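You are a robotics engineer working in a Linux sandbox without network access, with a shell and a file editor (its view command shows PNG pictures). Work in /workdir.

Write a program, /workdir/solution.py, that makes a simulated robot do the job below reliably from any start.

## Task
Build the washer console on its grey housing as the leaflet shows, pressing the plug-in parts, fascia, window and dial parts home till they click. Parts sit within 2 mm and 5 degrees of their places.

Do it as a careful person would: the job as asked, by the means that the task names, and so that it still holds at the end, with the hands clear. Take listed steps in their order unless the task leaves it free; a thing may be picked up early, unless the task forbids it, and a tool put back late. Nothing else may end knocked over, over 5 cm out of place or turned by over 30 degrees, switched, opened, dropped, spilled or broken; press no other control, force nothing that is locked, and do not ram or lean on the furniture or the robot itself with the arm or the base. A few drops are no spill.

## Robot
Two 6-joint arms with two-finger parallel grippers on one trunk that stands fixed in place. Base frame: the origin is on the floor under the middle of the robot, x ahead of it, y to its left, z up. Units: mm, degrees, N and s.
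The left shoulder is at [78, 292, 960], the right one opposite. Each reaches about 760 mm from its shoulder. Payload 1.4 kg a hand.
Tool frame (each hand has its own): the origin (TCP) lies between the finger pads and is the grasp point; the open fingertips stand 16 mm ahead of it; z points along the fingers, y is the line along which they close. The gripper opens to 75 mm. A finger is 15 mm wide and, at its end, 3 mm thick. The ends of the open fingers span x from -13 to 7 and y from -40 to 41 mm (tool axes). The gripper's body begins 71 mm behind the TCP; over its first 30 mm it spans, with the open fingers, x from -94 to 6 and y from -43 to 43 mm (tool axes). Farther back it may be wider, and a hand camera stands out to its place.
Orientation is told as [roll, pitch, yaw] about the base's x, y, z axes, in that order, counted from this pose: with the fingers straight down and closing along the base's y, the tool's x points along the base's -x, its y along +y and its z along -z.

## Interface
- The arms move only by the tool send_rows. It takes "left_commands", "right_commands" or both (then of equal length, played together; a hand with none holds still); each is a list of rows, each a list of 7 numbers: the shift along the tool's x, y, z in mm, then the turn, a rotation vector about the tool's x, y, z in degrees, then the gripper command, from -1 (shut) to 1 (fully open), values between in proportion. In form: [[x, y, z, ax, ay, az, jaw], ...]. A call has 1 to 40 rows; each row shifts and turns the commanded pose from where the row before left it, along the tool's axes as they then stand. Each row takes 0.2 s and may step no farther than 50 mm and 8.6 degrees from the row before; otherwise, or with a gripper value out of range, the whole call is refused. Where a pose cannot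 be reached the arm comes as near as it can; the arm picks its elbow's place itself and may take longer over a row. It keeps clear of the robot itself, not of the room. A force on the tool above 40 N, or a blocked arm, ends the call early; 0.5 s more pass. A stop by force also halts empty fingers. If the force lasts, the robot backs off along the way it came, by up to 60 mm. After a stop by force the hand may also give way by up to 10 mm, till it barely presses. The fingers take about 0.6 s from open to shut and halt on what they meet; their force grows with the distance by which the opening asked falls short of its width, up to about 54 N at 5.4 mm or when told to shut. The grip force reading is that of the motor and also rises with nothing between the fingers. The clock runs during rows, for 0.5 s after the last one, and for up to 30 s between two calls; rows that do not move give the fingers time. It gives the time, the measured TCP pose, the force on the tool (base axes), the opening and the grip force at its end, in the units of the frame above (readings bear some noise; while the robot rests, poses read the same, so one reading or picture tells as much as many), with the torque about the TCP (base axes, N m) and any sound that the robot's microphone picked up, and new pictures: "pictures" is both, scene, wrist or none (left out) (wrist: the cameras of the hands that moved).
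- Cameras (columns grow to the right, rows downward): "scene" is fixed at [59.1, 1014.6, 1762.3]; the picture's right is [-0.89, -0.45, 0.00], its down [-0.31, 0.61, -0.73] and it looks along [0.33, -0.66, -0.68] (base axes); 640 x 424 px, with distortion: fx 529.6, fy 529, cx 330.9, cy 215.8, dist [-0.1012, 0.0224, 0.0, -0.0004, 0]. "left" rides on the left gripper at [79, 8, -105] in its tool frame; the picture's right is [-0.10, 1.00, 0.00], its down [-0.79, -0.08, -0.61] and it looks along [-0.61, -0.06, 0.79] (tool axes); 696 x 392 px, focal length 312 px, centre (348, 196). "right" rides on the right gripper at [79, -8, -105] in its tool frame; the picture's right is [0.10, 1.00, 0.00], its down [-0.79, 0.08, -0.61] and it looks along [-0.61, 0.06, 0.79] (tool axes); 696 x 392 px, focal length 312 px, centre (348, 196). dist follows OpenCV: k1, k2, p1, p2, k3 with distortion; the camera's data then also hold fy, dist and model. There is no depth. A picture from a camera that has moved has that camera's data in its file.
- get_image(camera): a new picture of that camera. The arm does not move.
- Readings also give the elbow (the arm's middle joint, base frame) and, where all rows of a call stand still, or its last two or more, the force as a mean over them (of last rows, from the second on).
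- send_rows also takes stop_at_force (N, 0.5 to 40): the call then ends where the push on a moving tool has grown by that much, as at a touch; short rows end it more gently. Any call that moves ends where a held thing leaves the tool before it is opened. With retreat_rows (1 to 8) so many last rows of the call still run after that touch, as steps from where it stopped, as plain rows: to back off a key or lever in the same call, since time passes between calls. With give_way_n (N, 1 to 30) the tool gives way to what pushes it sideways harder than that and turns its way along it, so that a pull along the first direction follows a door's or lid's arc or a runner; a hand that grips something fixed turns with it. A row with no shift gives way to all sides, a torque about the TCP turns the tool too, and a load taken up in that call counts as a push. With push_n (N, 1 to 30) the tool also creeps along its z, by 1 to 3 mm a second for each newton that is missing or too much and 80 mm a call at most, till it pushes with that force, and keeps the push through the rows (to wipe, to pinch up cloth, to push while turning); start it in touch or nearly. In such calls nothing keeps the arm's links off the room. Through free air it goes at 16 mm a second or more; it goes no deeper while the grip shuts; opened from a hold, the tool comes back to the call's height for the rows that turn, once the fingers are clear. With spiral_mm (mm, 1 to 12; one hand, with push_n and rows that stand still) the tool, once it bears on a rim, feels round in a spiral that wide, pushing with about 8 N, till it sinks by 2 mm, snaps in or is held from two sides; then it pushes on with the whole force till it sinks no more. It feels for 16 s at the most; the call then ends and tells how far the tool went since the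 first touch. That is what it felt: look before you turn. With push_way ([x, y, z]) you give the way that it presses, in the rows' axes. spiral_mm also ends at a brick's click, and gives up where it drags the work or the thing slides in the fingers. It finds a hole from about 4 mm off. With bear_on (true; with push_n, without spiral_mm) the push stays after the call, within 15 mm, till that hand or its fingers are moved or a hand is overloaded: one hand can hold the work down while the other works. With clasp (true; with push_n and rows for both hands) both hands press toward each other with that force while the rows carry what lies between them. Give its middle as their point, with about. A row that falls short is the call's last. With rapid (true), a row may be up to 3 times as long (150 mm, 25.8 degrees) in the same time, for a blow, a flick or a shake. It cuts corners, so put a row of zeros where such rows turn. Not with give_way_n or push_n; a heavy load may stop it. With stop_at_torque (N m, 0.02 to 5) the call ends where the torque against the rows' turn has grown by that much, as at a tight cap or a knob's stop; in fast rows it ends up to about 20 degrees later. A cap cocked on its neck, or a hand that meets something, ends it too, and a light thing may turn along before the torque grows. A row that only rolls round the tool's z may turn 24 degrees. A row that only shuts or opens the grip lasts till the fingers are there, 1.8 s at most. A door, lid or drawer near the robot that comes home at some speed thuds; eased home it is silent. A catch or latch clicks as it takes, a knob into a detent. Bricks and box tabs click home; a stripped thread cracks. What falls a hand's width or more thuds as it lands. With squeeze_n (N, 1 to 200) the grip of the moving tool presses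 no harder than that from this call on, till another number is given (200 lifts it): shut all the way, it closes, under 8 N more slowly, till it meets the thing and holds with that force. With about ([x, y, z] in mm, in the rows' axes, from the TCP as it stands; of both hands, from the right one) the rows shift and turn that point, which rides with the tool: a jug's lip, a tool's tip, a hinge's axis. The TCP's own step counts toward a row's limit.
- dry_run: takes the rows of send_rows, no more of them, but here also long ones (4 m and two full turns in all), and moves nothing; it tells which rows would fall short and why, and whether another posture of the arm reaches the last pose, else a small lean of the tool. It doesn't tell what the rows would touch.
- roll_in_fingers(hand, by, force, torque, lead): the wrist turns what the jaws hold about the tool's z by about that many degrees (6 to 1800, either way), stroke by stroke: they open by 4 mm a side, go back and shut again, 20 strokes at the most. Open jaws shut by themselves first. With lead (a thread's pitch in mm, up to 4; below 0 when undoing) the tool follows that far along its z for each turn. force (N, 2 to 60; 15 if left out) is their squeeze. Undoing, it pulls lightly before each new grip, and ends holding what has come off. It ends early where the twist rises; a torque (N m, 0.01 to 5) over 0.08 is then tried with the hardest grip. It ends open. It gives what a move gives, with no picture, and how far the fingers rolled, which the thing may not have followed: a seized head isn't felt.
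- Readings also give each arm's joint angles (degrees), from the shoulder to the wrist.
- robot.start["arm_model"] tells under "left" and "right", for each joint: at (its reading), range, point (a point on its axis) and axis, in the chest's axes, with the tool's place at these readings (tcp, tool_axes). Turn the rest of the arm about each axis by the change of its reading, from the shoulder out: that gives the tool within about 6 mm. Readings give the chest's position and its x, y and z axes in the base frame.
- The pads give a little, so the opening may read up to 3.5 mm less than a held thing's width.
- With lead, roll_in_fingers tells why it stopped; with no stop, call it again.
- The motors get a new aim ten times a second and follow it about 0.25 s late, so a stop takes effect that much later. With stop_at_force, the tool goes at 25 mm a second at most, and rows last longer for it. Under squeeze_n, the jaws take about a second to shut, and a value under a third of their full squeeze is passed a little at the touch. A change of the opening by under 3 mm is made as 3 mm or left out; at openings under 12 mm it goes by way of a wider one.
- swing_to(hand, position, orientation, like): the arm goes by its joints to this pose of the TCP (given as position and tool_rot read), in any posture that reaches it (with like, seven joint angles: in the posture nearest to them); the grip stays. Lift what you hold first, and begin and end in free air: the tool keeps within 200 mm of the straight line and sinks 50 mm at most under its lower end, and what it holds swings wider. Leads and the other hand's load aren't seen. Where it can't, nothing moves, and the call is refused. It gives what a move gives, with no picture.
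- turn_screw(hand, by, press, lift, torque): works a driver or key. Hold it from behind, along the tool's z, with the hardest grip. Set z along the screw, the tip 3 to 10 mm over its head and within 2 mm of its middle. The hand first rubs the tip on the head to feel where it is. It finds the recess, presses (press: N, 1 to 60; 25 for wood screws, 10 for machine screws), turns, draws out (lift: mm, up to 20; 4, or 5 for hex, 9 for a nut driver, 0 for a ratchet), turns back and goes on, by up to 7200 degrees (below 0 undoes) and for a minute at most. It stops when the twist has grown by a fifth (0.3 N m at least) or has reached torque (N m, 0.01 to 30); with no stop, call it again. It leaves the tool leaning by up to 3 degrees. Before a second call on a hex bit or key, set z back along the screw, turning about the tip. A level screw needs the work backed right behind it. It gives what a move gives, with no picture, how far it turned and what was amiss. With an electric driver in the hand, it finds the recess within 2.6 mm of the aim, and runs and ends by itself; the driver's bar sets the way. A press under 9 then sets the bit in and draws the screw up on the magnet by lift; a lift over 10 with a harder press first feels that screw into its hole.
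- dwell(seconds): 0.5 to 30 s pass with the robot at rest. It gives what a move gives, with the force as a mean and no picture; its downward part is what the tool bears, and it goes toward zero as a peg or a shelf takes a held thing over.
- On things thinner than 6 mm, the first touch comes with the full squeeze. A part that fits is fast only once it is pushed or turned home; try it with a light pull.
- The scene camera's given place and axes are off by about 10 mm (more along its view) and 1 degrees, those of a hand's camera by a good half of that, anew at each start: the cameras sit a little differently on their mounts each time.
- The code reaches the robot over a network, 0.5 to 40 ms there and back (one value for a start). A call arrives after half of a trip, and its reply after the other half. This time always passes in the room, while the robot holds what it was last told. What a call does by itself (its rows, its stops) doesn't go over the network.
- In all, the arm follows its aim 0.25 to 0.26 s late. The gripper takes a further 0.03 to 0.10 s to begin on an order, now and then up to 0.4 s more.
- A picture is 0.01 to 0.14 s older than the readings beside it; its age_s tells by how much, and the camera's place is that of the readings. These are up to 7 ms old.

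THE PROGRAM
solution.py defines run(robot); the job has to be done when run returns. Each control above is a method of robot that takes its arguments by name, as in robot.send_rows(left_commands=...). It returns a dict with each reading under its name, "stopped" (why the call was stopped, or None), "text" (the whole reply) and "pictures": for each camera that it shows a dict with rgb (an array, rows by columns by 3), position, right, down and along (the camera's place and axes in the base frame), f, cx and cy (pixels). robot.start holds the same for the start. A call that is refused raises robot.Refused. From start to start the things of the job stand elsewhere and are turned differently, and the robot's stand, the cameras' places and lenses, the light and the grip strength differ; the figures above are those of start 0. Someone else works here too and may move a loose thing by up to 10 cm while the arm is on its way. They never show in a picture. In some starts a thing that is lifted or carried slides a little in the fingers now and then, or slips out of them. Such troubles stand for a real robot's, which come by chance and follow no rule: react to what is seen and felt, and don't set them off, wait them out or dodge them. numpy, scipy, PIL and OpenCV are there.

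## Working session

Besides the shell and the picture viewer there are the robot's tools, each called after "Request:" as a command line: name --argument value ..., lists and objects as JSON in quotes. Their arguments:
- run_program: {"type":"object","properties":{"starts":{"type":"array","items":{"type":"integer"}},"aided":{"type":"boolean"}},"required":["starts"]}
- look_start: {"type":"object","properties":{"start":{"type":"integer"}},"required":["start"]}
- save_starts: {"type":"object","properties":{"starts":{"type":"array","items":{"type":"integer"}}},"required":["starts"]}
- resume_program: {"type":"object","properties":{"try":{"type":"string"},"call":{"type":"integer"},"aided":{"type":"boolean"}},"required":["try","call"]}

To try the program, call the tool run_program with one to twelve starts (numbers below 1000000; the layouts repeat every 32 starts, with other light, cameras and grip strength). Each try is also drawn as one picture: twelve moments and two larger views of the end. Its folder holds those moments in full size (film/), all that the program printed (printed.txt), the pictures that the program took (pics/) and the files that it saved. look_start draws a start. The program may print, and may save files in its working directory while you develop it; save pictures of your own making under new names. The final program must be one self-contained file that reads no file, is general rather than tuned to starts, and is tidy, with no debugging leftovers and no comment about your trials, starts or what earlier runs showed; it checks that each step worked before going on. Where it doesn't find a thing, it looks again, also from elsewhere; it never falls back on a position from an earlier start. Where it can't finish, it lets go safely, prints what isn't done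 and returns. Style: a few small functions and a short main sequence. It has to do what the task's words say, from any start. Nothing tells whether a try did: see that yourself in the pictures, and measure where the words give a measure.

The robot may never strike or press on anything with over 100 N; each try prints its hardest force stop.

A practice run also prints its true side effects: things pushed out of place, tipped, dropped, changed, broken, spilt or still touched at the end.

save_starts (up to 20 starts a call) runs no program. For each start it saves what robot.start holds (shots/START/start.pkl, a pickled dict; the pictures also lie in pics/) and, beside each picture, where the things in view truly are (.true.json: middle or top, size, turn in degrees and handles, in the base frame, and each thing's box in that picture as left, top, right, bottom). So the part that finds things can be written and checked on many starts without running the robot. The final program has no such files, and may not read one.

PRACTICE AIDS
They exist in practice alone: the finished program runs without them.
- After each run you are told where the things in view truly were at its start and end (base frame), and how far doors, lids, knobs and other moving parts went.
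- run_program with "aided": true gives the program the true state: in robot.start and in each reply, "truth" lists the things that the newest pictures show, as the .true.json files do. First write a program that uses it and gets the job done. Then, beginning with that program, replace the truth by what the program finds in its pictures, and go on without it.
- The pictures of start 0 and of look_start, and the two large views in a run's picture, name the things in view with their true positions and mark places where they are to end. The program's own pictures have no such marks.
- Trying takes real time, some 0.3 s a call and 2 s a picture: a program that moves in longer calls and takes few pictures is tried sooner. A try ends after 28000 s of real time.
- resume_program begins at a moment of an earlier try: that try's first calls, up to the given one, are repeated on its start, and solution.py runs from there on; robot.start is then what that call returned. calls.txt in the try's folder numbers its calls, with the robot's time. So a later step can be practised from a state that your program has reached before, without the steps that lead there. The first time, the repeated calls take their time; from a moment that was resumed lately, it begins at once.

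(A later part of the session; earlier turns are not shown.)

```bash
cd /workdir; cat src/f_plan*
```

```text
# ---------------------------------------------------------------- room to move, and plans

ROBOT = Body([box(0, 0, 332, 860, 797, 856), box(0, 0, 130, 400, 700, 1300),
              disc(60, 300, 110, 700, 1000), disc(60, -300, 110, 700, 1000)], np.eye(4))
CORNER, CELLS = np.array([-200, -1000]), np.array([1300, 2000])


def widened(cells, by):
    return cv2.dilate(cells, cv2.getStructuringElement(cv2.MORPH_ELLIPSE, (2 * by + 1, 2 * by + 1)))


def cell_of(points):
    return tuple(np.moveaxis(np.clip((points[..., :2] - CORNER + 0.5).astype(int), 0, CELLS - 1), -1, 0))


def heights(body):
    """The cells under a body, and its height over each."""
    if not np.array_equal(getattr(body, "measured_at", None), body.pose):
        x, y = cell_of(body.corners())
        cells = slice(max(x.min() - 1, 0), x.max() + 2), slice(max(y.min() - 1, 0), y.max() + 2)
        grid = np.stack(np.meshgrid(*[np.arange(n)[s] for n, s in zip(CELLS, cells)], indexing="ij"), -1) + CORNER
        eye = np.r_[grid.mean((0, 1)), 9e4]
        rays = unit(np.c_[grid.reshape(-1, 2), np.full(grid.size // 2, TABLE)] - eye)
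        body.measured_at = body.pose.copy()
        body.heights = cells, (eye[2] + cast([body], eye, rays)[0] * rays[:, 2]).reshape(grid.shape[:2])
    return body.heights


class Relief:
    """How high the things stand over each square millimetre of the table."""

    def __init__(self, bodies):
        self.top = np.full(CELLS, TABLE, np.float32)
        for cells, height in map(heights, [ROBOT, *bodies]):
            self.top[cells] = np.maximum(self.top[cells], height)
        self.widened = functools.cache(functools.partial(widened, self.top))

    def room(self, poses, points, by):
        """For each pose, how far its points stay above all that stands within `by` of them."""
        out = [np.zeros(0)]
        for some in np.split(poses, range(500, len(poses), 500)):
            at = points.astype(np.float32) @ some[:, :3, :3].transpose(0, 2, 1).astype(np.float32) + some[:, None, :3, 3]
            out.append((at[..., 2] - self.widened(by)[cell_of(at)]).min(1))
        return np.concatenate(out)


def leeway(arm, poses):
    """How many degrees the joints keep from their ends, the elbow from being straight and the wrist from the robot's body."""
    poses = inv(arm.stand()) @ poses
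    q, wrist = joints(arm.sign, poses) - arm.flaws[:6], poses[..., :3, 3] - poses[..., :3, :3] @ WRIST_TO_TCP
    off_body = np.maximum(wrist[..., 0] - 234 + 0.5 * lean(poses), np.abs(wrist[..., 1]) - 490) / 3
    spare = np.minimum(q - np.maximum(LOW, [-999, -999, 20, -999, -999, -999]), HIGH - q).min(-1)
    return np.minimum(spare, off_body)


def lean(poses):
    return np.degrees(np.arccos(np.clip(-poses[..., 2, 2], -1, 1)))


def awkwardness(arm, relief, poses, openings, lift=50):
    """A cost for working at each tool pose: inf where the arm can't reach it or the hand would touch something."""
    cost = np.full(len(poses), np.inf)
    fair = np.flatnonzero((lean(poses) < 63) & (np.abs(poses[:, 2, 1]) < 0.45))
    spare = np.minimum(leeway(arm, poses[fair]), leeway(arm, raised(poses[fair], lift)))
    for opening in np.unique(openings):
        chosen = (spare > 3) & (openings[fair] == opening)
        some, (close, sparse) = fair[chosen], hand_points(opening)
        tips, rest = relief.room(poses[some], close, 1), relief.room(poses[some], sparse, 9)
        cramped = 0.3 * (relief.room(poses[some], close, 3) < 0.5) + 0.3 * np.exp(-tips / 1.5) + np.exp(-rest.clip(0) / 6)
        blind = 0.5 * (relief.room(poses[some], np.linspace(arm.mount[:3, 3], 0, 12)[:-3], 3) < 0)
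        cost[some] = np.where((tips > 0.4) & (rest > 3.5), cramped + blind + 0.5 * np.exp(-spare[chosen] / 8), np.inf)
    for pose, weight in arm.setbacks:
        apart = (poses - pose)[:, :3] / [0.4, 0.4, 0.4, 25]
        cost += weight * np.exp(-np.sum(apart ** 2, axis=(1, 2)))
    return cost


def has_room(world, arm, place):
    """Whether the arm can bring the part that it holds to `place`."""
    tool, relief = (place @ inv(arm.in_hand))[None], Relief([thing for thing in world.things if thing is not arm.held])
    close, sparse = hand_points(round(arm.width))
    return leeway(arm, tool)[0] > -1 and relief.room(tool, close, 0)[0] > -2.5 and relief.room(tool, sparse, 3)[0] > -1


def standing(part):
    """A part's pose when it is moved straight down to the table."""
    return raised(part.pose, TABLE - part.corners()[:, 2].min())


def resting(relief, part):
    """A part's pose when it is moved straight down onto what lies under it."""
    return raised(part.pose, -relief.room(part.pose[None], part.kind.surface, 0)[0])


def headroom(relief, kind, place):
    """How far above its place a part keeps well clear of all that stands near."""
    return max(kind.entry + 20, 16 + kind.radius / 12 - relief.room(place[None], kind.surface, 6)[0])


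@functools.cache
def grasps(kind):
    """The ways to hold a kind of part: the tool's poses in the part's frame, the widths, and a cost for each."""
    found, part = [], Body(kind.solids, np.eye(4))
    for (x, y, z, width, way, depth), spin in itertools.product(kind.grips, (90, -90)[:1 + (kind.turns == 1)]):
        points = np.vstack(hand_points(width + 4))
        for tilt in range(-180, 180, 5):
            pose = shift(x, y, z) @ turn(2, way + spin) @ turn(1, -tilt) @ DOWN @ shift(-1, 0, depth - 16)
            if part.distance(apply(pose, points)).min() > 0.5:
                found.append((pose, width, 0.3 / depth + 0.002 * width))
    return [np.array(column) for column in zip(*found)]


Move = collections.namedtuple("Move", "arm grasp width pick put final")


def ways_to_hold(arms, relief, kind, pose, slack):
    """For each arm and grasp: its cost with the part at `pose`, and the part's pose in its best turn about z."""
    holds, widths, _ = grasps(kind)
    upright = abs(pose[2, 2]) > 0.98
    count = kind.turns if upright else min(kind.turns, 2)
    turned = np.array([pose @ turn(2, 360 * i / count) for i in range(count)])
    tools, openings = (turned[:, None] @ holds).reshape(-1, 4, 4), np.tile(np.minimum(widths + slack, 75), count)
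    lift = max(50, headroom(relief, kind, pose))
    cost = np.hstack([(awkwardness(arm, relief, tools, openings, lift) + (lean(tools) / 90) ** 2).reshape(count, -1) for arm in arms])
    return cost.min(0), turned[cost.argmin(0)]


def free_poses(world, relief, kind, levels):
    """Poses on bare table, spread over the reach of both arms, for a part that lies as in one of the poses `levels`."""
    room = ndimage.distance_transform_edt(((relief.top <= TABLE) & world.bare)[::4, ::4]) * 4
    poses = []
    for x, y, level in itertools.product((260, 380, 500), (-450, -300, -150, 0, 150, 300, 450), levels):
        near = np.array([(x + dx, y + dy) for dx in range(-60, 61, 12) for dy in range(-72, 73, 12)])
        for yaw in range(0, 360 // kind.turns if abs(level[2, 2]) > 0.98 else 360, 30):
            pose = turn(2, yaw) @ shift(*-apply(level, kind.middle)[:2]) @ level
            free = room[tuple(i // 4 for i in cell_of(near[:, None] + apply(pose, kind.surface[::7])[:, :2]))].min(1)
            if free.max() > 16:
                poses.append(shift(*near[np.argmax(np.minimum(free, 48) - 0.1 * length(near - (x, y)))]) @ pose)
    return np.reshape(poses, (-1, 4, 4))


def places_aside(world, relief, part):
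    """Poses on bare table for a part, tilted as it is."""
    poses = free_poses(world, relief, part.kind, [standing(part)])
    return np.vstack([poses @ turn(2, yaw) for yaw in np.linspace(0, 360, part.kind.turns if abs(part.pose[2, 2]) > 0.98 else 1, endpoint=False)])


def pinches(part):
    """Tool poses all around the top of a part, the widths between the pads there, and a cost for each."""
    points = apply(part.pose, part.kind.surface)
    middle = np.r_[part.middle()[:2], max(points[:, 2].mean(), points[:, 2].max() - 16)]
    found = []
    for yaw, roll, leaning, depth in itertools.product(range(0, 360, 15), (-15, 0, 15), range(-30, 61, 10), (0, 3, 6)):
        tool = shift(*middle) @ turn(2, heading(part.pose[:3, 0]) + yaw) @ turn(0, roll) @ turn(1, -leaning) @ DOWN @ shift(-1, 0, depth - 16)
        x, y, z = apply(inv(tool), points).T
        y = y[(np.abs(x) < 8) & (z < 16.5)]
        if len(y) and np.ptp(y) < 69:
            flat = min(np.mean(y < y.min() + 1), np.mean(y > y.max() - 1))
            found.append((tool @ shift(y=(y.min() + y.max()) / 2), round(np.ptp(y)), np.ptp(y) / 30 + abs(roll) / 20 - depth / 12 - flat ** 0.5))
    return [np.array(column) for column in zip(*found)]


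def rough_move(world, part, relief):
    """A move that only brings a part to a better spot, held across its middle in any way that the hand can."""
    tools, widths, skew = pinches(part)
    cost = np.array([awkwardness(arm, relief, tools, np.minimum(widths + 9, 75)) + skew for arm in world.arms])
    puts = places_aside(world, relief, part)
    for side, number in zip(*np.unravel_index(np.argsort(cost, axis=None)[:60], cost.shape)):
        arm, grasp, opening = world.arms[side], inv(part.pose) @ tools[number], min(widths[number] + 9, 75)
        if np.isfinite(cost[side, number]) and part.distance(apply(tools[number], hand_points(opening)[0])).min() > 0.5:
            worth = awkwardness(arm, relief, puts @ grasp, np.full(len(puts), opening))
            worth += np.abs(length(puts[:, :2, 3] - [60, 300 * arm.sign]) - 380) / 150
            if np.isfinite(worth.min(initial=np.inf)):
                return Move(arm, grasp, widths[number], part.pose, puts[worth.argmin()], False)
    raise Trouble(f"no way to take the {part.name}")


def next_move(world, part, goal):
    """The first move on the best way to `goal`: straight there, or to a bare spot where the part is taken anew."""
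    kind, arms = part.kind, world.arms
    relief = Relief([thing for thing in world.things if thing is not part])
    holds, widths, grasp_cost = grasps(kind)
    first, picks = ways_to_hold(arms, relief, kind, part.pose, 9)
    to_go, puts = ways_to_hold(arms, relief, kind, raised(goal, kind.loose), 4)
    to_go, final = 2 * to_go + np.tile(grasp_cost, 2), np.ones(len(first), bool)
    levels = [raised(rest, TABLE) for rest in kind.rests]
    if (first + to_go).min() > 1.5 and len(stops := free_poses(world, relief, kind, levels)):
        cost, poses = (np.array(a) for a in zip(*[ways_to_hold(arms, relief, kind, stop, 9) for stop in stops]))
        detour = np.array([length(stop[:3, 3] - part.middle()) + length((stop - goal)[:3, 3]) for stop in stops]) / 3000
        for _ in range(4):
            through = cost + ((cost + to_go).min(1) + 1 + detour)[:, None] + np.tile(grasp_cost, 2)
            better = np.flatnonzero(through.min(0) < to_go)
            to_go[better], final[better] = through.min(0)[better], False
            puts[better] = poses[through.argmin(0)[better], better]
    best = np.argmin(first + to_go)
    if not np.isfinite(first[best] + to_go[best]):
        return rough_move(world, part, relief)
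    side, number = divmod(best, len(holds))
    return Move(arms[side], holds[number], widths[number], picks[best], puts[best], final[best])


def way_to_poke(world, part, point):
    """The arm, its pose and the opening with which the fingertips press best on the top of a part."""
    relief, top = Relief([thing for thing in world.things if thing is not part]), apply(part.pose, (*point, part.kind.height))
    width = part.kind.grips[0][3] if part.kind.turns == ROUND else min(grip[3] for grip in part.kind.grips)
    opening = round(min(0.68 * width, width - 10))
    tools = np.array([hand_pose(top, yaw, leaning) @ shift(-1 - 5 * np.sign(leaning), 0, -16)
                      for yaw in range(0, 360, 15) for leaning in range(-20, 50, 10)])
    cost = np.array([awkwardness(arm, relief, tools, np.full(len(tools), opening)) + (lean(tools) / 60) ** 2 for arm in world.arms])
    if not np.isfinite(cost.min()):
        raise Trouble(f"no way to press the {part.name}")
    side, number = np.unravel_index(cost.argmin(), cost.shape)
    return world.arms[side], tools[number], opening


def hand_pose(position, yaw=0, leaning=0):
    return shift(*position) @ turn(2, yaw) @ turn(1, -leaning) @ DOWN


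def ready_pose(arm, way, out=330, z=900):
    """The hand over the table, `out` from the arm's foot along the heading `way`."""
    return shift(60, 300 * arm.sign) @ turn(2, way) @ hand_pose((out, 0, z))


def route(arm, relief, stations):
    """Poses through the stations, by the joints' shortest way, lifted over what stands there. None if it can't be."""
    stand = arm.stand()
    angles = joints(arm.sign, inv(stand) @ np.array(stations))
    path = stand @ np.array([links(arm.sign, q)[-1] for a, b in itertools.pairwise(angles)
                             for q in np.linspace(a, b, int(np.abs(b - a).max() / 2.5) + 2)])
    close, sparse = hand_points(round(arm.width))
    points = np.vstack([close[::5], sparse] + ([apply(arm.in_hand, skin(arm.held.solids, 15))] if arm.held else []))
    margin = 20 + (arm.held.kind.radius / 8 if arm.held else 0)
    lift = ndimage.maximum_filter1d((margin - relief.room(path, points, 18)).clip(0, 170), 5)
    for _ in range(14):
        lifted = path + lift[:, None, None] * (shift(z=1) - np.eye(4))
        lift *= np.where(leeway(arm, lifted) > -3, 1, 0.87)
    if np.min(relief.room(lifted[2:-2], points, 6), initial=99) < 4 or leeway(arm, lifted[2:]).min(initial=0) < -6:
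        return None
    return [lifted[0]] * 2 * int(lift[0] > 0) + [*lifted[:-1:3]] + [lifted[-1]] * (1 + 2 * int(lift[-1] > 0)) + [stations[-1]]


def clear_route(world, arm, pose):
    """Poses that take the hand to `pose` over the things and clear of the other arm."""
    other, here = world.other(arm), arm.tool()
    relief = Relief([thing for thing in world.things if thing is not arm.held])
    ways = [-arm.sign * joints(arm.sign, end)[0] for end in (arm.told, pose)]
    least = min(15, arm.gap(here, other) - 3)
    for by_way_of in ([], [ready_pose(arm, np.mean(ways), 380)], [ready_pose(arm, way, 380) for way in ways],
                      [ready_pose(arm, way, 260, 940) for way in ways]):
        path = route(arm, relief, [here, *by_way_of, pose])
        if path and min(arm.gap(step, other) for step in path) > least and arm.can_follow(path):
            return path
    raise Trouble(f"no clear way for the {arm.side} arm")


def travel(world, arm, pose):
    """Takes the hand to a pose. The other arm goes out of the way first, unless it holds something."""
    if not world.other(arm).held:
        with contextlib.suppress(Trouble):
            park(world, world.other(arm))
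    if length((arm.tool() - pose)[:3, 3]) > 80:
        arm.drift = np.eye(4)
    arm.glide(clear_route(world, arm, pose))


def park(world, arm):
    pose = ready_pose(arm, 50 * arm.sign, 280, 920)
    if length((arm.tool() - pose)[:3, 3]) > 30:
        arm.drift = np.eye(4)
        arm.glide(clear_route(world, arm, pose))


def viewpoints(world, arm, point, ups, outs=(120, 150, 190, 240, 300, 380)):
    """Poses of the hand, clear of the things, in which its camera shows a point; and the camera's places."""
    eyes = point + np.array([(out * np.cos(a), out * np.sin(a), up) for a in np.radians(range(0, 360, 15)) for out in outs for up in ups])
    stances = [hand_pose((0, 0, 0), yaw, leaning) @ shift(*-arm.mount[:3, 3]) for yaw in range(-36, 37, 12) for leaning in range(-20, 51, 10)]
    poses = (np.array([shift(*eye) @ turn(2, heading(point - eye)) for eye in eyes])[:, None] @ stances).reshape(-1, 4, 4)
    eyes = np.repeat(eyes, len(stances), axis=0)
    x, y, z = np.einsum("nji,nj->in", (poses @ arm.mount)[:, :3, :3], point - eyes)
    across, down = np.abs(x / z), y / z
    fair = np.flatnonzero((across < 0.8) & (down > -0.42) & (down < np.clip(across - 0.35, -0.15, 0.3)) & (leeway(arm, poses) > 6))
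    relief = Relief([thing for thing in world.things if thing is not world.other(arm).held])
    fair = fair[relief.room(poses[fair], np.vstack(hand_points(8))[::3], 20) > 25]
    fair = fair[np.argsort(across[fair])]
    return poses[fair], eyes[fair]


def watch_poses(world, arm, holder, place):
    """Poses from which `arm` sees well, from the side, how the other arm's load meets its place. The best come first."""
    part, work = holder.held, place @ inv(holder.in_hand)
    marks = apply(raised(place, part.kind.entry), part.kind.foot)
    bodies = [thing for thing in world.things if thing is not part]
    bodies += [Body(finger_solids(holder.width) + PALM, raised(work, part.kind.entry)), Body(part.solids, raised(place, part.kind.entry))]
    poses, eyes = viewpoints(world, arm, marks.mean(0), (115, 150, 200))
    sights, own = marks.mean(0) - eyes, unit(marks.mean(0) - (work @ holder.mount)[:3, 3])
    worth = length(np.cross(unit(sights), own)) * length(unit(sights)[:, :2]) ** 0.5 / length(sights)
    found = {}
    for number in np.argsort(-worth, kind="stable"):
        if len(found) > 2 and worth[number] < max(seen for seen, _ in found.values()):
            break
        eye, to = tuple(eyes[number]), marks - eyes[number]
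        if eye not in found and min(arm.gap(poses[number], holder, raised(work, up)) for up in (0, 50)) > 25:
            shown = cast(bodies, eyes[number], unit(to))[0] > length(to) - 2 * part.kind.foot_size
            found[eye] = worth[number] * (shown.mean() + 0.1), poses[number]
    return [pose for _, pose in sorted(found.values(), key=lambda pair: -pair[0])]
```

```bash
cd /workdir; cat src/k_work*
```

```text
# ---------------------------------------------------------------- handling the parts

SQUEEZE = 30
ASIDE = [(0, 0), (0, 0), (1.2, 0), (-1.2, 0), (0, 1.2), (0, -1.2)]


def check_reach(world, arm, pose):
    """Asks the robot whether the arm can get to a pose."""
    if not arm.can_follow(clear_route(world, arm, raised(pose, 40)) + [pose]):
        arm.setbacks.append((pose, 3))
        raise Trouble("a pose is out of reach")


def take(world, part, move):
    """Grips a part and lifts it."""
    arm, part.pose = move.arm, move.pick
    arm.grip(move.width + 9)
    travel(world, arm, raised(part.pose @ move.grasp, 40))
    check_there(world, arm, part)
    check_reach(world, arm, part.pose @ move.grasp)
    check_reach(world, arm, move.put @ move.grasp)
    arm.settle(raised(part.pose @ move.grasp, 14), within=1.5)
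    check_there(world, arm, part)
    arm.settle(part.pose @ move.grasp, size=0.8)
    arm.grip(0, squeeze_n=SQUEEZE)
    if not 0.75 * move.width - 1 < arm.width < move.width + 3:
        arm.grip(move.width + 9)
        raise Trouble(f"the {part.name} is not in the fingers")
    arm.held, arm.in_hand, arm.gripped = part, inv(arm.tool()) @ part.pose, arm.width
    arm.in_hand[1, 3] -= (arm.in_hand @ move.grasp)[1, 3]
    arm.move([raised(arm.tool(), 35)], step=12)
    observe(world, [arm])


def carry(world, arm, pose):
    travel(world, arm, pose @ inv(arm.in_hand))


def let_go(arm, gap):
    """Opens the fingers by `gap` and lifts them clear."""
    arm.held = None
    arm.grip(arm.width + gap)
    arm.ease(raised(arm.tool(), 10), 0.4)
    arm.move([raised(arm.tool(), 22)], step=12)


def set_down(world, arm, pose):
    """Stands the held part on the table."""
    part = arm.held
    carry(world, arm, raised(pose, 25))
    check_load(world, [arm])
    if not has_room(world, arm, raised(pose, 2)):
        pose = standing(part)
    arm.settle(raised(pose, 8) @ inv(arm.in_hand), within=1.5)
    observe(world, [arm])
    arm.ease(raised(pose, -1.5) @ inv(arm.in_hand), 0.6)
    part.pose = standing(part)
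    let_go(arm, 9)


def call_watcher(world, arm, place):
    """Brings the other hand to where it can watch the work. Gives the arms that look on."""
    other = world.other(arm)
    other.jaw = NARROW
    for pose in watch_poses(world, other, arm, place)[:4]:
        with contextlib.suppress(Trouble):
            travel(world, other, pose)
            return [arm, other]
    return [arm]


def line_up(world, eyes, place, within):
    """Holds the part at `place()` till the pictures no longer change where the hand has to be."""
    arm = eyes[0]
    for _ in range(4):
        before = arm.as_told(place() @ inv(arm.in_hand))
        arm.settle(place() @ inv(arm.in_hand), within, tries=2)
        observe(world, eyes)
        if length((arm.as_told(place() @ inv(arm.in_hand)) - before)[:2, 3]) < within:
            return


def lower(arm, place, high, low):
    """Lowers the held part with a small shake, which helps it to find its way in."""
    steps = int(high - low)
    heights = np.r_[np.linspace(high, low, steps), low, low, low]
    arm.shake([raised(place, height) @ inv(arm.in_hand) for height in heights], [0.5] * steps + [0.35, 0.2, 0])


def check_housing(world, eyes, outlines):
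    """Finds the housing anew, and gives up on the move, if the pictures don't show it where it was."""
    housing = world.named("housing")[0]
    if support(outlines, topmost(world, housing)) < 0.15:
        for arm in eyes[::-1]:
            park(world, arm)
        find_again(world, housing)
        raise Trouble("the housing has moved")


def is_in_mouth(part, place):
    beside, above = misfit(part, place)
    return beside < 2 and above < part.kind.entry + 1.5


def fit_in(world, arm, host, seat, clicks):
    """Puts the held part into its seat on `host`, and presses it till it clicks if it is of that kind."""
    part, kind, heard, eyes = arm.held, arm.held.kind, arm.clicks, [arm]
    high = headroom(Relief([thing for thing in world.things if thing is not part]), kind, host.pose @ seat)
    carry(world, arm, raised(host.pose @ seat, high))
    for number, aside in enumerate(ASIDE):
        if len(eyes) == 1:
            eyes = call_watcher(world, arm, host.pose @ seat)
        check_housing(world, eyes, check_load(world, eyes))
        if not has_room(world, arm, raised(host.pose @ seat, kind.loose)):
            raise Trouble(f"the {part.name} has slid too far in the fingers")
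        if not number and high > kind.entry + 25:
            line_up(world, eyes, lambda: raised(host.pose @ seat, high - 10), 2)
        line_up(world, eyes, lambda: raised(host.pose @ shift(*aside) @ seat, kind.entry + 3.5), 0.8)
        lower(arm, host.pose @ shift(*aside) @ seat, kind.entry + 3.5, kind.loose - 3)
        observe(world, eyes)
        if not clicks and misfit(part, host.pose @ seat)[1] < kind.loose + 2.5:
            return eyes
        if clicks and arm.clicks == heard and is_in_mouth(part, host.pose @ seat):
            park(world, world.other(arm))
            eyes = [arm]
            arm.press(host.pose @ seat @ inv(arm.in_hand), apply(host.pose @ seat, (*clicks, 0)))
            if kind.loose and arm.clicks == heard and (number or misfit(part, host.pose @ seat)[1] < kind.entry - 1.5):
                let_go(arm, 5)
                raise Trouble(f"the {part.name} lies in its seat but has not clicked")
        if clicks and arm.clicks > heard:
            return eyes
        arm.ease(raised(host.pose @ seat, kind.entry + 8) @ inv(arm.in_hand), 0.5)
    raise Trouble(f"the {part.name} does not go in")


def poke(world, part, point):
    """Presses with the fingertips on a part that lies in the mouth of its seat. Gives whether it clicked."""
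    arm, tool, opening = way_to_poke(world, part, point)
    hold = inv(part.pose) @ tool
    arm.grip(opening)
    travel(world, arm, raised(tool, 30))
    observe(world, [arm])
    arm.settle(raised(part.pose @ hold, 8))
    observe(world, [arm])
    arm.ease(raised(part.pose @ hold, -1), 0.5)
    clicked = arm.press(raised(part.pose @ hold, -2), apply(part.pose, (*point, part.kind.height)))
    arm.move([raised(arm.tool(), 30)], step=10)
    return clicked


def is_seated(world, eyes, part):
    """Whether a part that doesn't click has gone all the way down to its place."""
    place = inv(part.host.pose) @ part.pose
    observe(world, eyes)
    guesses = [raised(part.pose, height) for height in (0, 4, 8, 12)]
    edges = best_guess(world, eyes, part, guesses, np.r_[1, 1, 1.5, np.full(3, 40 / part.kind.radius)], shift(*part.middle()))
    return edges > 0.2 and misfit(part, part.host.pose @ place)[1] < 3


def put_aside(world, arm):
    """Stands the held part on the nearest bare spot, as it lies in the fingers if need be."""
    part, relief = arm.held, Relief([thing for thing in world.things if thing is not arm.held])
    puts = places_aside(world, relief, part)
    cost = awkwardness(arm, relief, raised(puts, 2) @ inv(arm.in_hand), np.full(len(puts), round(arm.width) + 6))
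    cost += length(puts[:, :3, 3] - part.pose[:3, 3]) / 300 + length(puts[:, :3, 0] - part.pose[:3, 0])
    if not np.isfinite(cost.min(initial=np.inf)):
        raise Trouble(f"no place for the {part.name}")
    set_down(world, arm, puts[cost.argmin()])


def recover(world):
    """Lifts the hands clear, and puts down what they still hold."""
    for arm in world.arms:
        with contextlib.suppress(Trouble):
            arm.send([arm.aim] * 5)
        with contextlib.suppress(Trouble):
            if arm.has_lost_load():
                part, arm.held = arm.held, None
                part.pose = resting(Relief([thing for thing in world.things if thing is not part]), part)
                arm.grip(arm.gripped + 4)
            if arm.tool()[2, 3] < TABLE + 90:
                arm.move([raised(arm.tool(), 30)], step=10)
    for arm in world.arms:
        if arm.held:
            with contextlib.suppress(Trouble):
                put_aside(world, arm)


def loose_part(world, name):
    """The nearest part of that name that isn't built in yet, freshly looked at."""
    if all(thing.host for thing in world.named(name)) or "housing" in unknown(world):
        look_for(world, unknown(world), sweep(world))
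    loose = [thing for thing in world.named(name) if not thing.host]
    if not loose or "housing" in unknown(world):
        raise Lost(f"the {name if not loose else 'housing'} can't be found")
    part = min(loose, key=lambda thing: thing.middle()[0])
    find_again(world, part)
    return part


def carry_out(world, part, move, host, clicks):
    """Makes one move with a part. Gives whether it is built in then."""
    arm, heard, seat = move.arm, move.arm.clicks, inv(host.pose) @ raised(move.put, -part.kind.loose)
    try:
        take(world, part, move)
        if not move.final:
            set_down(world, arm, move.put)
            return False
        eyes = fit_in(world, arm, host, seat, clicks)
    except Trouble:
        if not (clicks and move.final and arm.clicks > heard):
            arm.setbacks.append(((move.put if arm.held else move.pick) @ move.grasp, 0.4))
            raise
    part.pose, part.host = host.pose @ seat, host
    with contextlib.suppress(Trouble):
        let_go(arm, 5)
        if not clicks and not is_seated(world, eyes, part):
            part.host = None
        park(world, world.other(arm))
    return part.host is host


def lies_at(part, place):
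    """Whether a loose part lies in the mouth of its place, in any of the turns in which it looks the same."""
    return any(is_in_mouth(part, place @ turn(2, yaw)) for yaw in np.linspace(0, 360, part.kind.turns, endpoint=False))


def install(world, name, host_name, place, clicks):
    """One step of the leaflet. It begins anew, from a fresh look, whenever something goes wrong."""
    why, poked = f"the {name} does not stay in its place", False
    for _ in range(14):
        try:
            if any(arm.held for arm in world.arms):
                raise Trouble(why)
            part, host = loose_part(world, name), world.named(host_name)[0]
            if poked := clicks and not poked and lies_at(part, host.pose @ shift(*place)):
                done = poke(world, part, clicks)
            else:
                done = carry_out(world, part, next_move(world, part, host.pose @ shift(*place)), host, clicks)
            if done:
                part.pose, part.host = host.pose @ shift(*place), host
                return
        except Trouble as trouble:
            why = str(trouble)
            recover(world)
    raise Lost(why)


def run(robot):
    world, to_do = World(robot), list(STEPS)
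    try:
        survey(world)
        lay = [board.middle() for board in world.named("board")]
        while to_do:
            install(world, *to_do[0])
            if to_do.pop(0) is STEPS[0] and lay and not world.named("board rest"):
                look_for(world, ["board rest"], look_around(world, lay[0], 220))
    except (Trouble, Lost) as trouble:
        print(f"Stopped: {trouble}. Not built in: {', '.join(step[0] for step in to_do)}.")
        recover(world)
    for arm in world.arms * 2:
        with contextlib.suppress(Trouble):
            park(world, arm)
```

```bash
cd /workdir; cat src/g_see* src/h_calib* src/j_look*
```

```text
# ---------------------------------------------------------------- keeping track of the things

HAND_DOUBT = np.array([1.5, 1.5, 1.5, 0.3, 0.3, 0.3])
GRIP_DOUBT = np.array([1.2, 0.4, 0.8, 1, 3, 1])


class World:
    """The arms, the things, and where the table has been seen bare."""

    def __init__(self, robot):
        self.arms = [Arm(robot, side) for side in ("left", "right")]
        self.things, self.table, self.bare = [], np.zeros(CELLS, bool), np.zeros(CELLS, bool)

    def other(self, arm):
        return self.arms[arm is self.arms[0]]

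    def named(self, name):
        return [thing for thing in self.things if thing.name == name]

    def group(self, thing):
        """A thing and all that is built onto it."""
        return [thing] + [each for part in self.things if part.host is thing for each in self.group(part)]

    def freedom(self, thing):
        """How a thing may differ from what is known of it."""
        for arm in self.arms:
            if arm.held is thing:
                return Free([thing], GRIP_DOUBT, arm.tool())
        seated = np.r_[0.3, 0.3, 0.4, np.full(3, 10 / thing.kind.radius)]
        return Free(self.group(thing), seated if thing.host else lying_doubt(thing), shift(*thing.middle()))


def lying_doubt(thing):
    swing = 60 / thing.kind.radius
    return np.array([2, 2, 2, 3, 3, swing] if thing.name == "board" else [2, 2, 0.1, swing / 10, swing / 10, swing])


def in_sight(view, thing, far=600):
    points = apply(thing.pose, thing.kind.skin)
    return np.any(view.shows(view.project(points), -10) & (length(points - view.pose[:3, 3]) < far))


def outlines_in(view, things, hands=()):
    seen = [thing for thing in things if in_sight(view, thing)]
    bodies = seen + list(hands)
    outlines = [Outline(view, body, [other for other in bodies if other is not body] + [ROBOT]) for body in bodies]
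    return [outline for outline in outlines if len(outline.local) > 3]


def observe(world, arms):
    """Takes a picture with each arm, and fits the hands and the things in sight. Gives the outlines."""
    views, hands = [arm.look() for arm in arms], [Body(finger_solids(arm.width), arm.tool()) for arm in arms]
    things = [thing for thing in world.things if not thing.kind.rough]
    frees = [Free([view, hand] + [arm.held] * bool(arm.held), HAND_DOUBT, hand.pose)
             for arm, view, hand in zip(arms, views, hands)]
    frees += [world.freedom(thing) for thing in things if any(in_sight(view, thing) for view in views)]
    for reaches in ((8, 6), (5, 4), (3, 2, 2)):
        outlines = [outline for view, own in zip(views, hands)
                    for outline in outlines_in(view, things, [hand for hand in hands if hand is not own])]
        fit(outlines, frees, reaches)
    for arm, hand in zip(arms, hands):
        arm.drift = hand.pose @ inv(arm.tool_at(arm.q, arm.play))
        if arm.held:
            arm.in_hand = inv(hand.pose) @ arm.held.pose
    return outlines


def support(outlines, thing):
    """How well the pictures bear out that the thing is where it is thought to be, from 0 to 1."""
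    own = [outline for outline in outlines if outline.body is thing]
    return sum(outline.support() * len(outline.local) for outline in own) / (4 + sum(len(o.local) for o in own))


def refit(views, thing, doubt, frame, others):
    """Fits one thing to the edges in some views. Gives its support."""
    near = [body for body in others if not isinstance(body, Thing) or length(body.middle() - thing.middle()) < body.kind.radius + 80]
    free = Free([thing], doubt, frame)
    for reaches in ((5, 4, 3), (3, 2, 2)):
        outlines = [Outline(view, thing, near) for view in views]
        fit(outlines, [free], reaches)
    return support(outlines, thing)


def best_guess(world, arms, thing, guesses, doubt, frame):
    """Fits a thing to the arms' last views from each guess, and keeps the best, favouring the first. Gives its support."""
    others = [other for other in world.things if other is not thing] + [arm.hand() for arm in arms[1:] and arms]
    fits = []
    for thing.pose in guesses:
        fits.append((refit([arm.view for arm in arms], thing, doubt, frame, others) - 0.05 * bool(fits), thing.pose))
    found, thing.pose = max(fits, key=lambda pair: pair[0])
    return found


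# ---------------------------------------------------------------- calibration

FLAW_DOUBT = np.array([0.3, 0.35, 0.3, 2.3, 1.1, 1.6, 0.5, 0.8, 0.8, 0.8, 0.35])


def find_mount(arm, views):
    """Finds the camera's place on the hand from where the fingers show in its views."""
    tool, nominal = shift(z=3000) @ DOWN, usual_mount(arm.sign)
    fingers = [Body(finger_solids(view.width), tool) for view in views]
    for view in views:
        view.pose = tool @ nominal
    free, best = Free(views, np.array([6, 6, 6, 0.4, 0.4, 0.4]), tool @ shift(*nominal[:3, 3])), (0, None)
    for back in range(-15, 16, 5):
        free.nudge(np.r_[back * nominal[:3, 2], 0, 0, 0] - free.value)
        pixels, share = best_shift([Outline(views[0], fingers[0], riders=False)], 40, 2)
        best = max(best, (share, tuple(free.value[:3] - nominal[:3, :2] @ pixels * (95 - back) / views[0].focal[0])))
    free.nudge(np.r_[best[1], 0, 0, 0] - free.value)
    for reaches in ((10, 8, 6), (4, 3, 2, 2)):
        fit([Outline(view, body, riders=False) for view, body in zip(views, fingers)], [free], reaches)
    arm.mount = inv(tool) @ views[0].pose
    for view in views:
        arm.place(view)


class Flaws:
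    """Lets the flaws of an arm's joints change in a fit, and its views with them."""

    def __init__(self, arm, views):
        self.arm, self.views = arm, [view for view in views if view.arm is arm]
        self.sigma, self.value = FLAW_DOUBT, arm.flaws.copy()

    def tools(self, step):
        kept = self.arm.flaws.copy()
        self.arm.flaws += step
        poses = [self.arm.tool_at(view.q, view.play) for view in self.views]
        self.arm.flaws = kept
        return poses

    def nudge(self, step):
        for view, before, after in zip(self.views, self.tools(0), self.tools(step)):
            view.pose = after @ inv(before) @ view.pose
        self.value = self.value + step
        self.arm.flaws += step

    def motions(self):
        now, *nudged = (self.tools(step) for step in np.eye(12, 11, -1) * 0.01)
        return {view: np.array([untwist(tools[i] @ inv(now[i])) for tools in nudged]).T * 100
                for i, view in enumerate(self.views)}


def blobs(view):
    """The things that stand alone on the table: their pixels, and their hues and sizes."""
    odd = (unlike(cv2.GaussianBlur(view.hues, (0, 0), 1), BLUE_TOP) > 0.3).astype(np.uint8)
    _, labels, boxes, middles = cv2.connectedComponentsWithStats(cv2.morphologyEx(odd, cv2.MORPH_OPEN, np.ones((3, 3))))
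    far = length(view.on_level(middles, TABLE) - view.pose[:3, 3])
    size = np.sqrt(boxes[:, 4]) * far / view.focal[0]
    alone = np.flatnonzero(view.shows(boxes[:, :2], 1) & view.shows(boxes[:, :2] + boxes[:, 2:4], 0) & (size > 11) & (far < 650))
    return middles[alone], np.array([[*view.hues[labels == i].mean(0)[:2], np.log(size[i])] for i in alone]).reshape(-1, 3)


def align(arms, views):
    """Finds the joints' flaws roughly, so that like blobs of different views come to lie at the same places."""
    pixels, looks = zip(*map(blobs, views))
    source, looks = np.repeat(np.arange(len(views)), [len(some) for some in pixels]), np.vstack(looks)
    a, b = np.nonzero(source[:, None] < source)
    alike = np.exp(-0.5 * length((looks[a] - looks[b]) / ([0.1, 0.06, 0.2] + np.abs(looks[a]) * [0.2, 0.2, 0])) ** 2)
    frees = [Flaws(arm, views) for arm in arms]
    for spread in np.geomspace(60, 4, 16):
        points = np.vstack([view.on_level(some, TABLE + 10) for view, some in zip(views, pixels)])
        slope = np.vstack([view.rays(some) / view.rays(some)[:, 2:] for view, some in zip(views, pixels)])
        J = np.zeros((len(points), 3, 22))
        for free, columns in zip(frees, (slice(0, 11), slice(11, 22))):
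            for view, M in free.motions().items():
                own = source == views.index(view)
                J[own, :, columns] = M[:3] + np.cross(np.radians(M[3:].T), points[own, None]).transpose(0, 2, 1)
        J -= slope[:, :, None] * J[:, 2:]
        miss, rate = points[a] - points[b], J[a] - J[b]
        weight = alike * np.exp(-0.5 * (length(miss) / spread) ** 2) / (3 * spread ** 2)
        prior = np.tile(FLAW_DOUBT, 2) ** -2.0
        H = np.einsum("n,nij,nik->jk", weight, rate, rate) + np.diag(prior)
        g = np.einsum("n,nij,ni->j", weight, rate, miss) + prior * np.concatenate([free.value for free in frees])
        for free, step in zip(frees, np.split(np.linalg.solve(H, -g), 2)):
            free.nudge(step)


# ---------------------------------------------------------------- looking over the table

NAMES = [step[0] for step in STEPS] + ["housing", "plug tray", "dial tray", "board rest", "leaflet", "bin"]
WHOLE = (170, -720), (1060, 720)
# The left hand's poses, mirrored for the right: the arm's heading, how far out, height, yaw and lean.
SURVEY = [(0, 200, 900, 0, -20), (0, 280, 950, -30, 0), (20, 440, 900, -90, -20), (-20, 440, 900, -60, 0),
          (-35, 330, 860, 0, 40), (-20, 440, 1000, 30, 20), (0, 360, 950, 30, 0), (0, 360, 950, 90, -20),
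          (-20, 360, 950, 90, -20)]


def survey(world):
    """Looks over the table with both hands, calibrates the arms by what they see, and finds the things."""
    views = [arm.look(fresh=False) for arm in world.arms]
    for arm in world.arms[::-1]:
        park(world, arm)
    for arm in world.arms:
        arm.jaw = NARROW
        for way, out, z, yaw, leaning in SURVEY:
            with contextlib.suppress(Trouble):
                travel(world, arm, shift(60, 300 * arm.sign) @ turn(2, way * arm.sign) @ hand_pose((out, 0, z), yaw * arm.sign, leaning))
                views.append(arm.look())
        park(world, arm)
        find_mount(arm, [view for view in views if view.arm is arm])
    align(world.arms, views)
    for large in (True, False):
        map_table(world, [Scan(view, []) for view in views])
        search(world, [Scan(view, world.things) for view in views], [name for name in NAMES if KINDS[name].large == large], WHOLE)
        adjust(world, views)
    if unknown(world):
        look_for(world, unknown(world), sweep(world))
    taken_soon = Relief([thing for thing in world.things if thing.kind.grips and thing.name != "board"]).top
    world.bare |= world.table & (widened(np.uint8(taken_soon > TABLE), 14) > 0)


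def look_around(world, point, up, count=3):
    """Views of a point from about `up` above it and from different sides, by the nearer of the free hands."""
    views = []
    for arm in sorted(world.arms, key=lambda arm: -arm.sign * point[1]):
        if views or arm.held:
            continue
        poses, eyes = viewpoints(world, arm, point, (up, up + 50), (60, 110, 160, 220, 300, 380))
        sights, arm.jaw = unit(eyes - point), NARROW
        worth = sights[:, 2] ** 0.5 / length(eyes - point)
        for _ in range(count + 3):
            if len(views) == count or not worth.any():
                break
            best = worth.argmax()
            worth *= np.minimum(length(sights - sights[best]) / 0.9, 1)
            with contextlib.suppress(Trouble):
                travel(world, arm, poses[best])
                observe(world, [arm])
                views.append(arm.view)
    return views


def sweep(world):
    """Close views of the whole table."""
    return [view for y in (-480, -290, -100, 100, 290, 480) for x in (280, 470, 660)
            for view in look_around(world, np.array([x, y, TABLE]), 200, 1)]


def look_for(world, names, views):
    """Searches some views for things that are not known yet."""
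    if views:
        search(world, [Scan(view, world.things) for view in views], names, WHOLE)


def unknown(world):
    """The names of the parts that haven't been found."""
    wanted = collections.Counter(NAMES[:len(STEPS) + 1])
    return list((wanted - collections.Counter(thing.name for thing in world.things)).elements())


def topmost(world, thing):
    """The large thing that shows best of a thing and what is built onto it."""
    return max((each for each in world.group(thing) if each is thing or each.kind.bulk > 5000), key=lambda each: each.middle()[2])


def as_one(group):
    """A single thing with the shape of a thing and all that is built onto it."""
    base = group[0]
    solids = [solid.moved(apply(inv(base.pose), each.pose[:3, 3])) for each in group for solid in each.solids]
    return Thing(base.name, base.pose, Kind(solids, base.kind.colour) if group[1:] else base.kind)


def find_again(world, thing):
    """Finds a thing anew, with all that is built onto it: where it was, else farther off, else anywhere."""
    group, views = world.group(thing), []
    known = [other for other in world.things if other not in group]
    for up, reach in ((140, 30), (240, 160), (None, 0)):
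        same = as_one(group)
        views += look_around(world, same.middle(), up + same.kind.radius / 2) if up else sweep(world)
        scans = [Scan(view, known) for view in views]
        area = same.middle()[:2] + np.array([[-1], [1]]) * (reach + same.kind.radius) if up else WHOLE
        fits = [(refined(scans, same, known) if scans else 0, same)]
        for by_colour in (True, False):
            if scans and max(score for score, _ in fits) < (FOUND + 0.1 if same.kind.large or not by_colour else 1):
                fits += fits_in(world, scans, [same], area, by_colour, True)
        score, found = max(fits, key=lambda pair: pair[0])
        if score > FOUND:
            move = found.pose @ inv(thing.pose)
            for each in group:
                each.pose = move @ each.pose
            return
    raise Lost(f"the {thing.name} can't be found")


def check_there(world, arm, thing):
    """Looks at a loose thing, and gives up on it if it is not where it was."""
    outlines = observe(world, [arm])
    shown = sum(len(outline.local) for outline in outlines if outline.body is thing) > 25
    share = explained([Scan(arm.view, [other for other in world.things if other is not thing])], thing)
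    if shown and share + support(outlines, thing) < 0.7:
        raise Trouble(f"the {thing.name} has moved")


def check_load(world, eyes):
    """Looks at what the first of the arms holds, and finds it anew if it has slid in the fingers."""
    arm, part = eyes[0], eyes[0].held
    outlines = observe(world, eyes)
    tool, swing = arm.tool(), min(12, 250 / part.kind.radius)
    guesses = [tool @ shift(5 * x, 0, 5 * z) @ turn(1, swing * pitch) @ arm.in_hand
               for x, z, pitch in itertools.product((0, -1, 1), repeat=3)]
    before = part.pose
    best_guess(world, eyes, part, guesses, GRIP_DOUBT * [2, 1, 2, 1, 2, 1], tool)
    if misfit(part, before).max() > 1.5:
        arm.in_hand = inv(tool) @ part.pose
        return observe(world, eyes)
    part.pose = before
    return outlines


def misfit(part, place):
    """How far a part's foot is beside its place and above it, at the worst."""
    foot = part.kind.foot
    off = apply(inv(place) @ part.pose, foot) - foot
    return np.array([length(off[:, :2].mean(0) if part.kind.turns == ROUND else off[:, :2]).max(), off[:, 2].max()])
```

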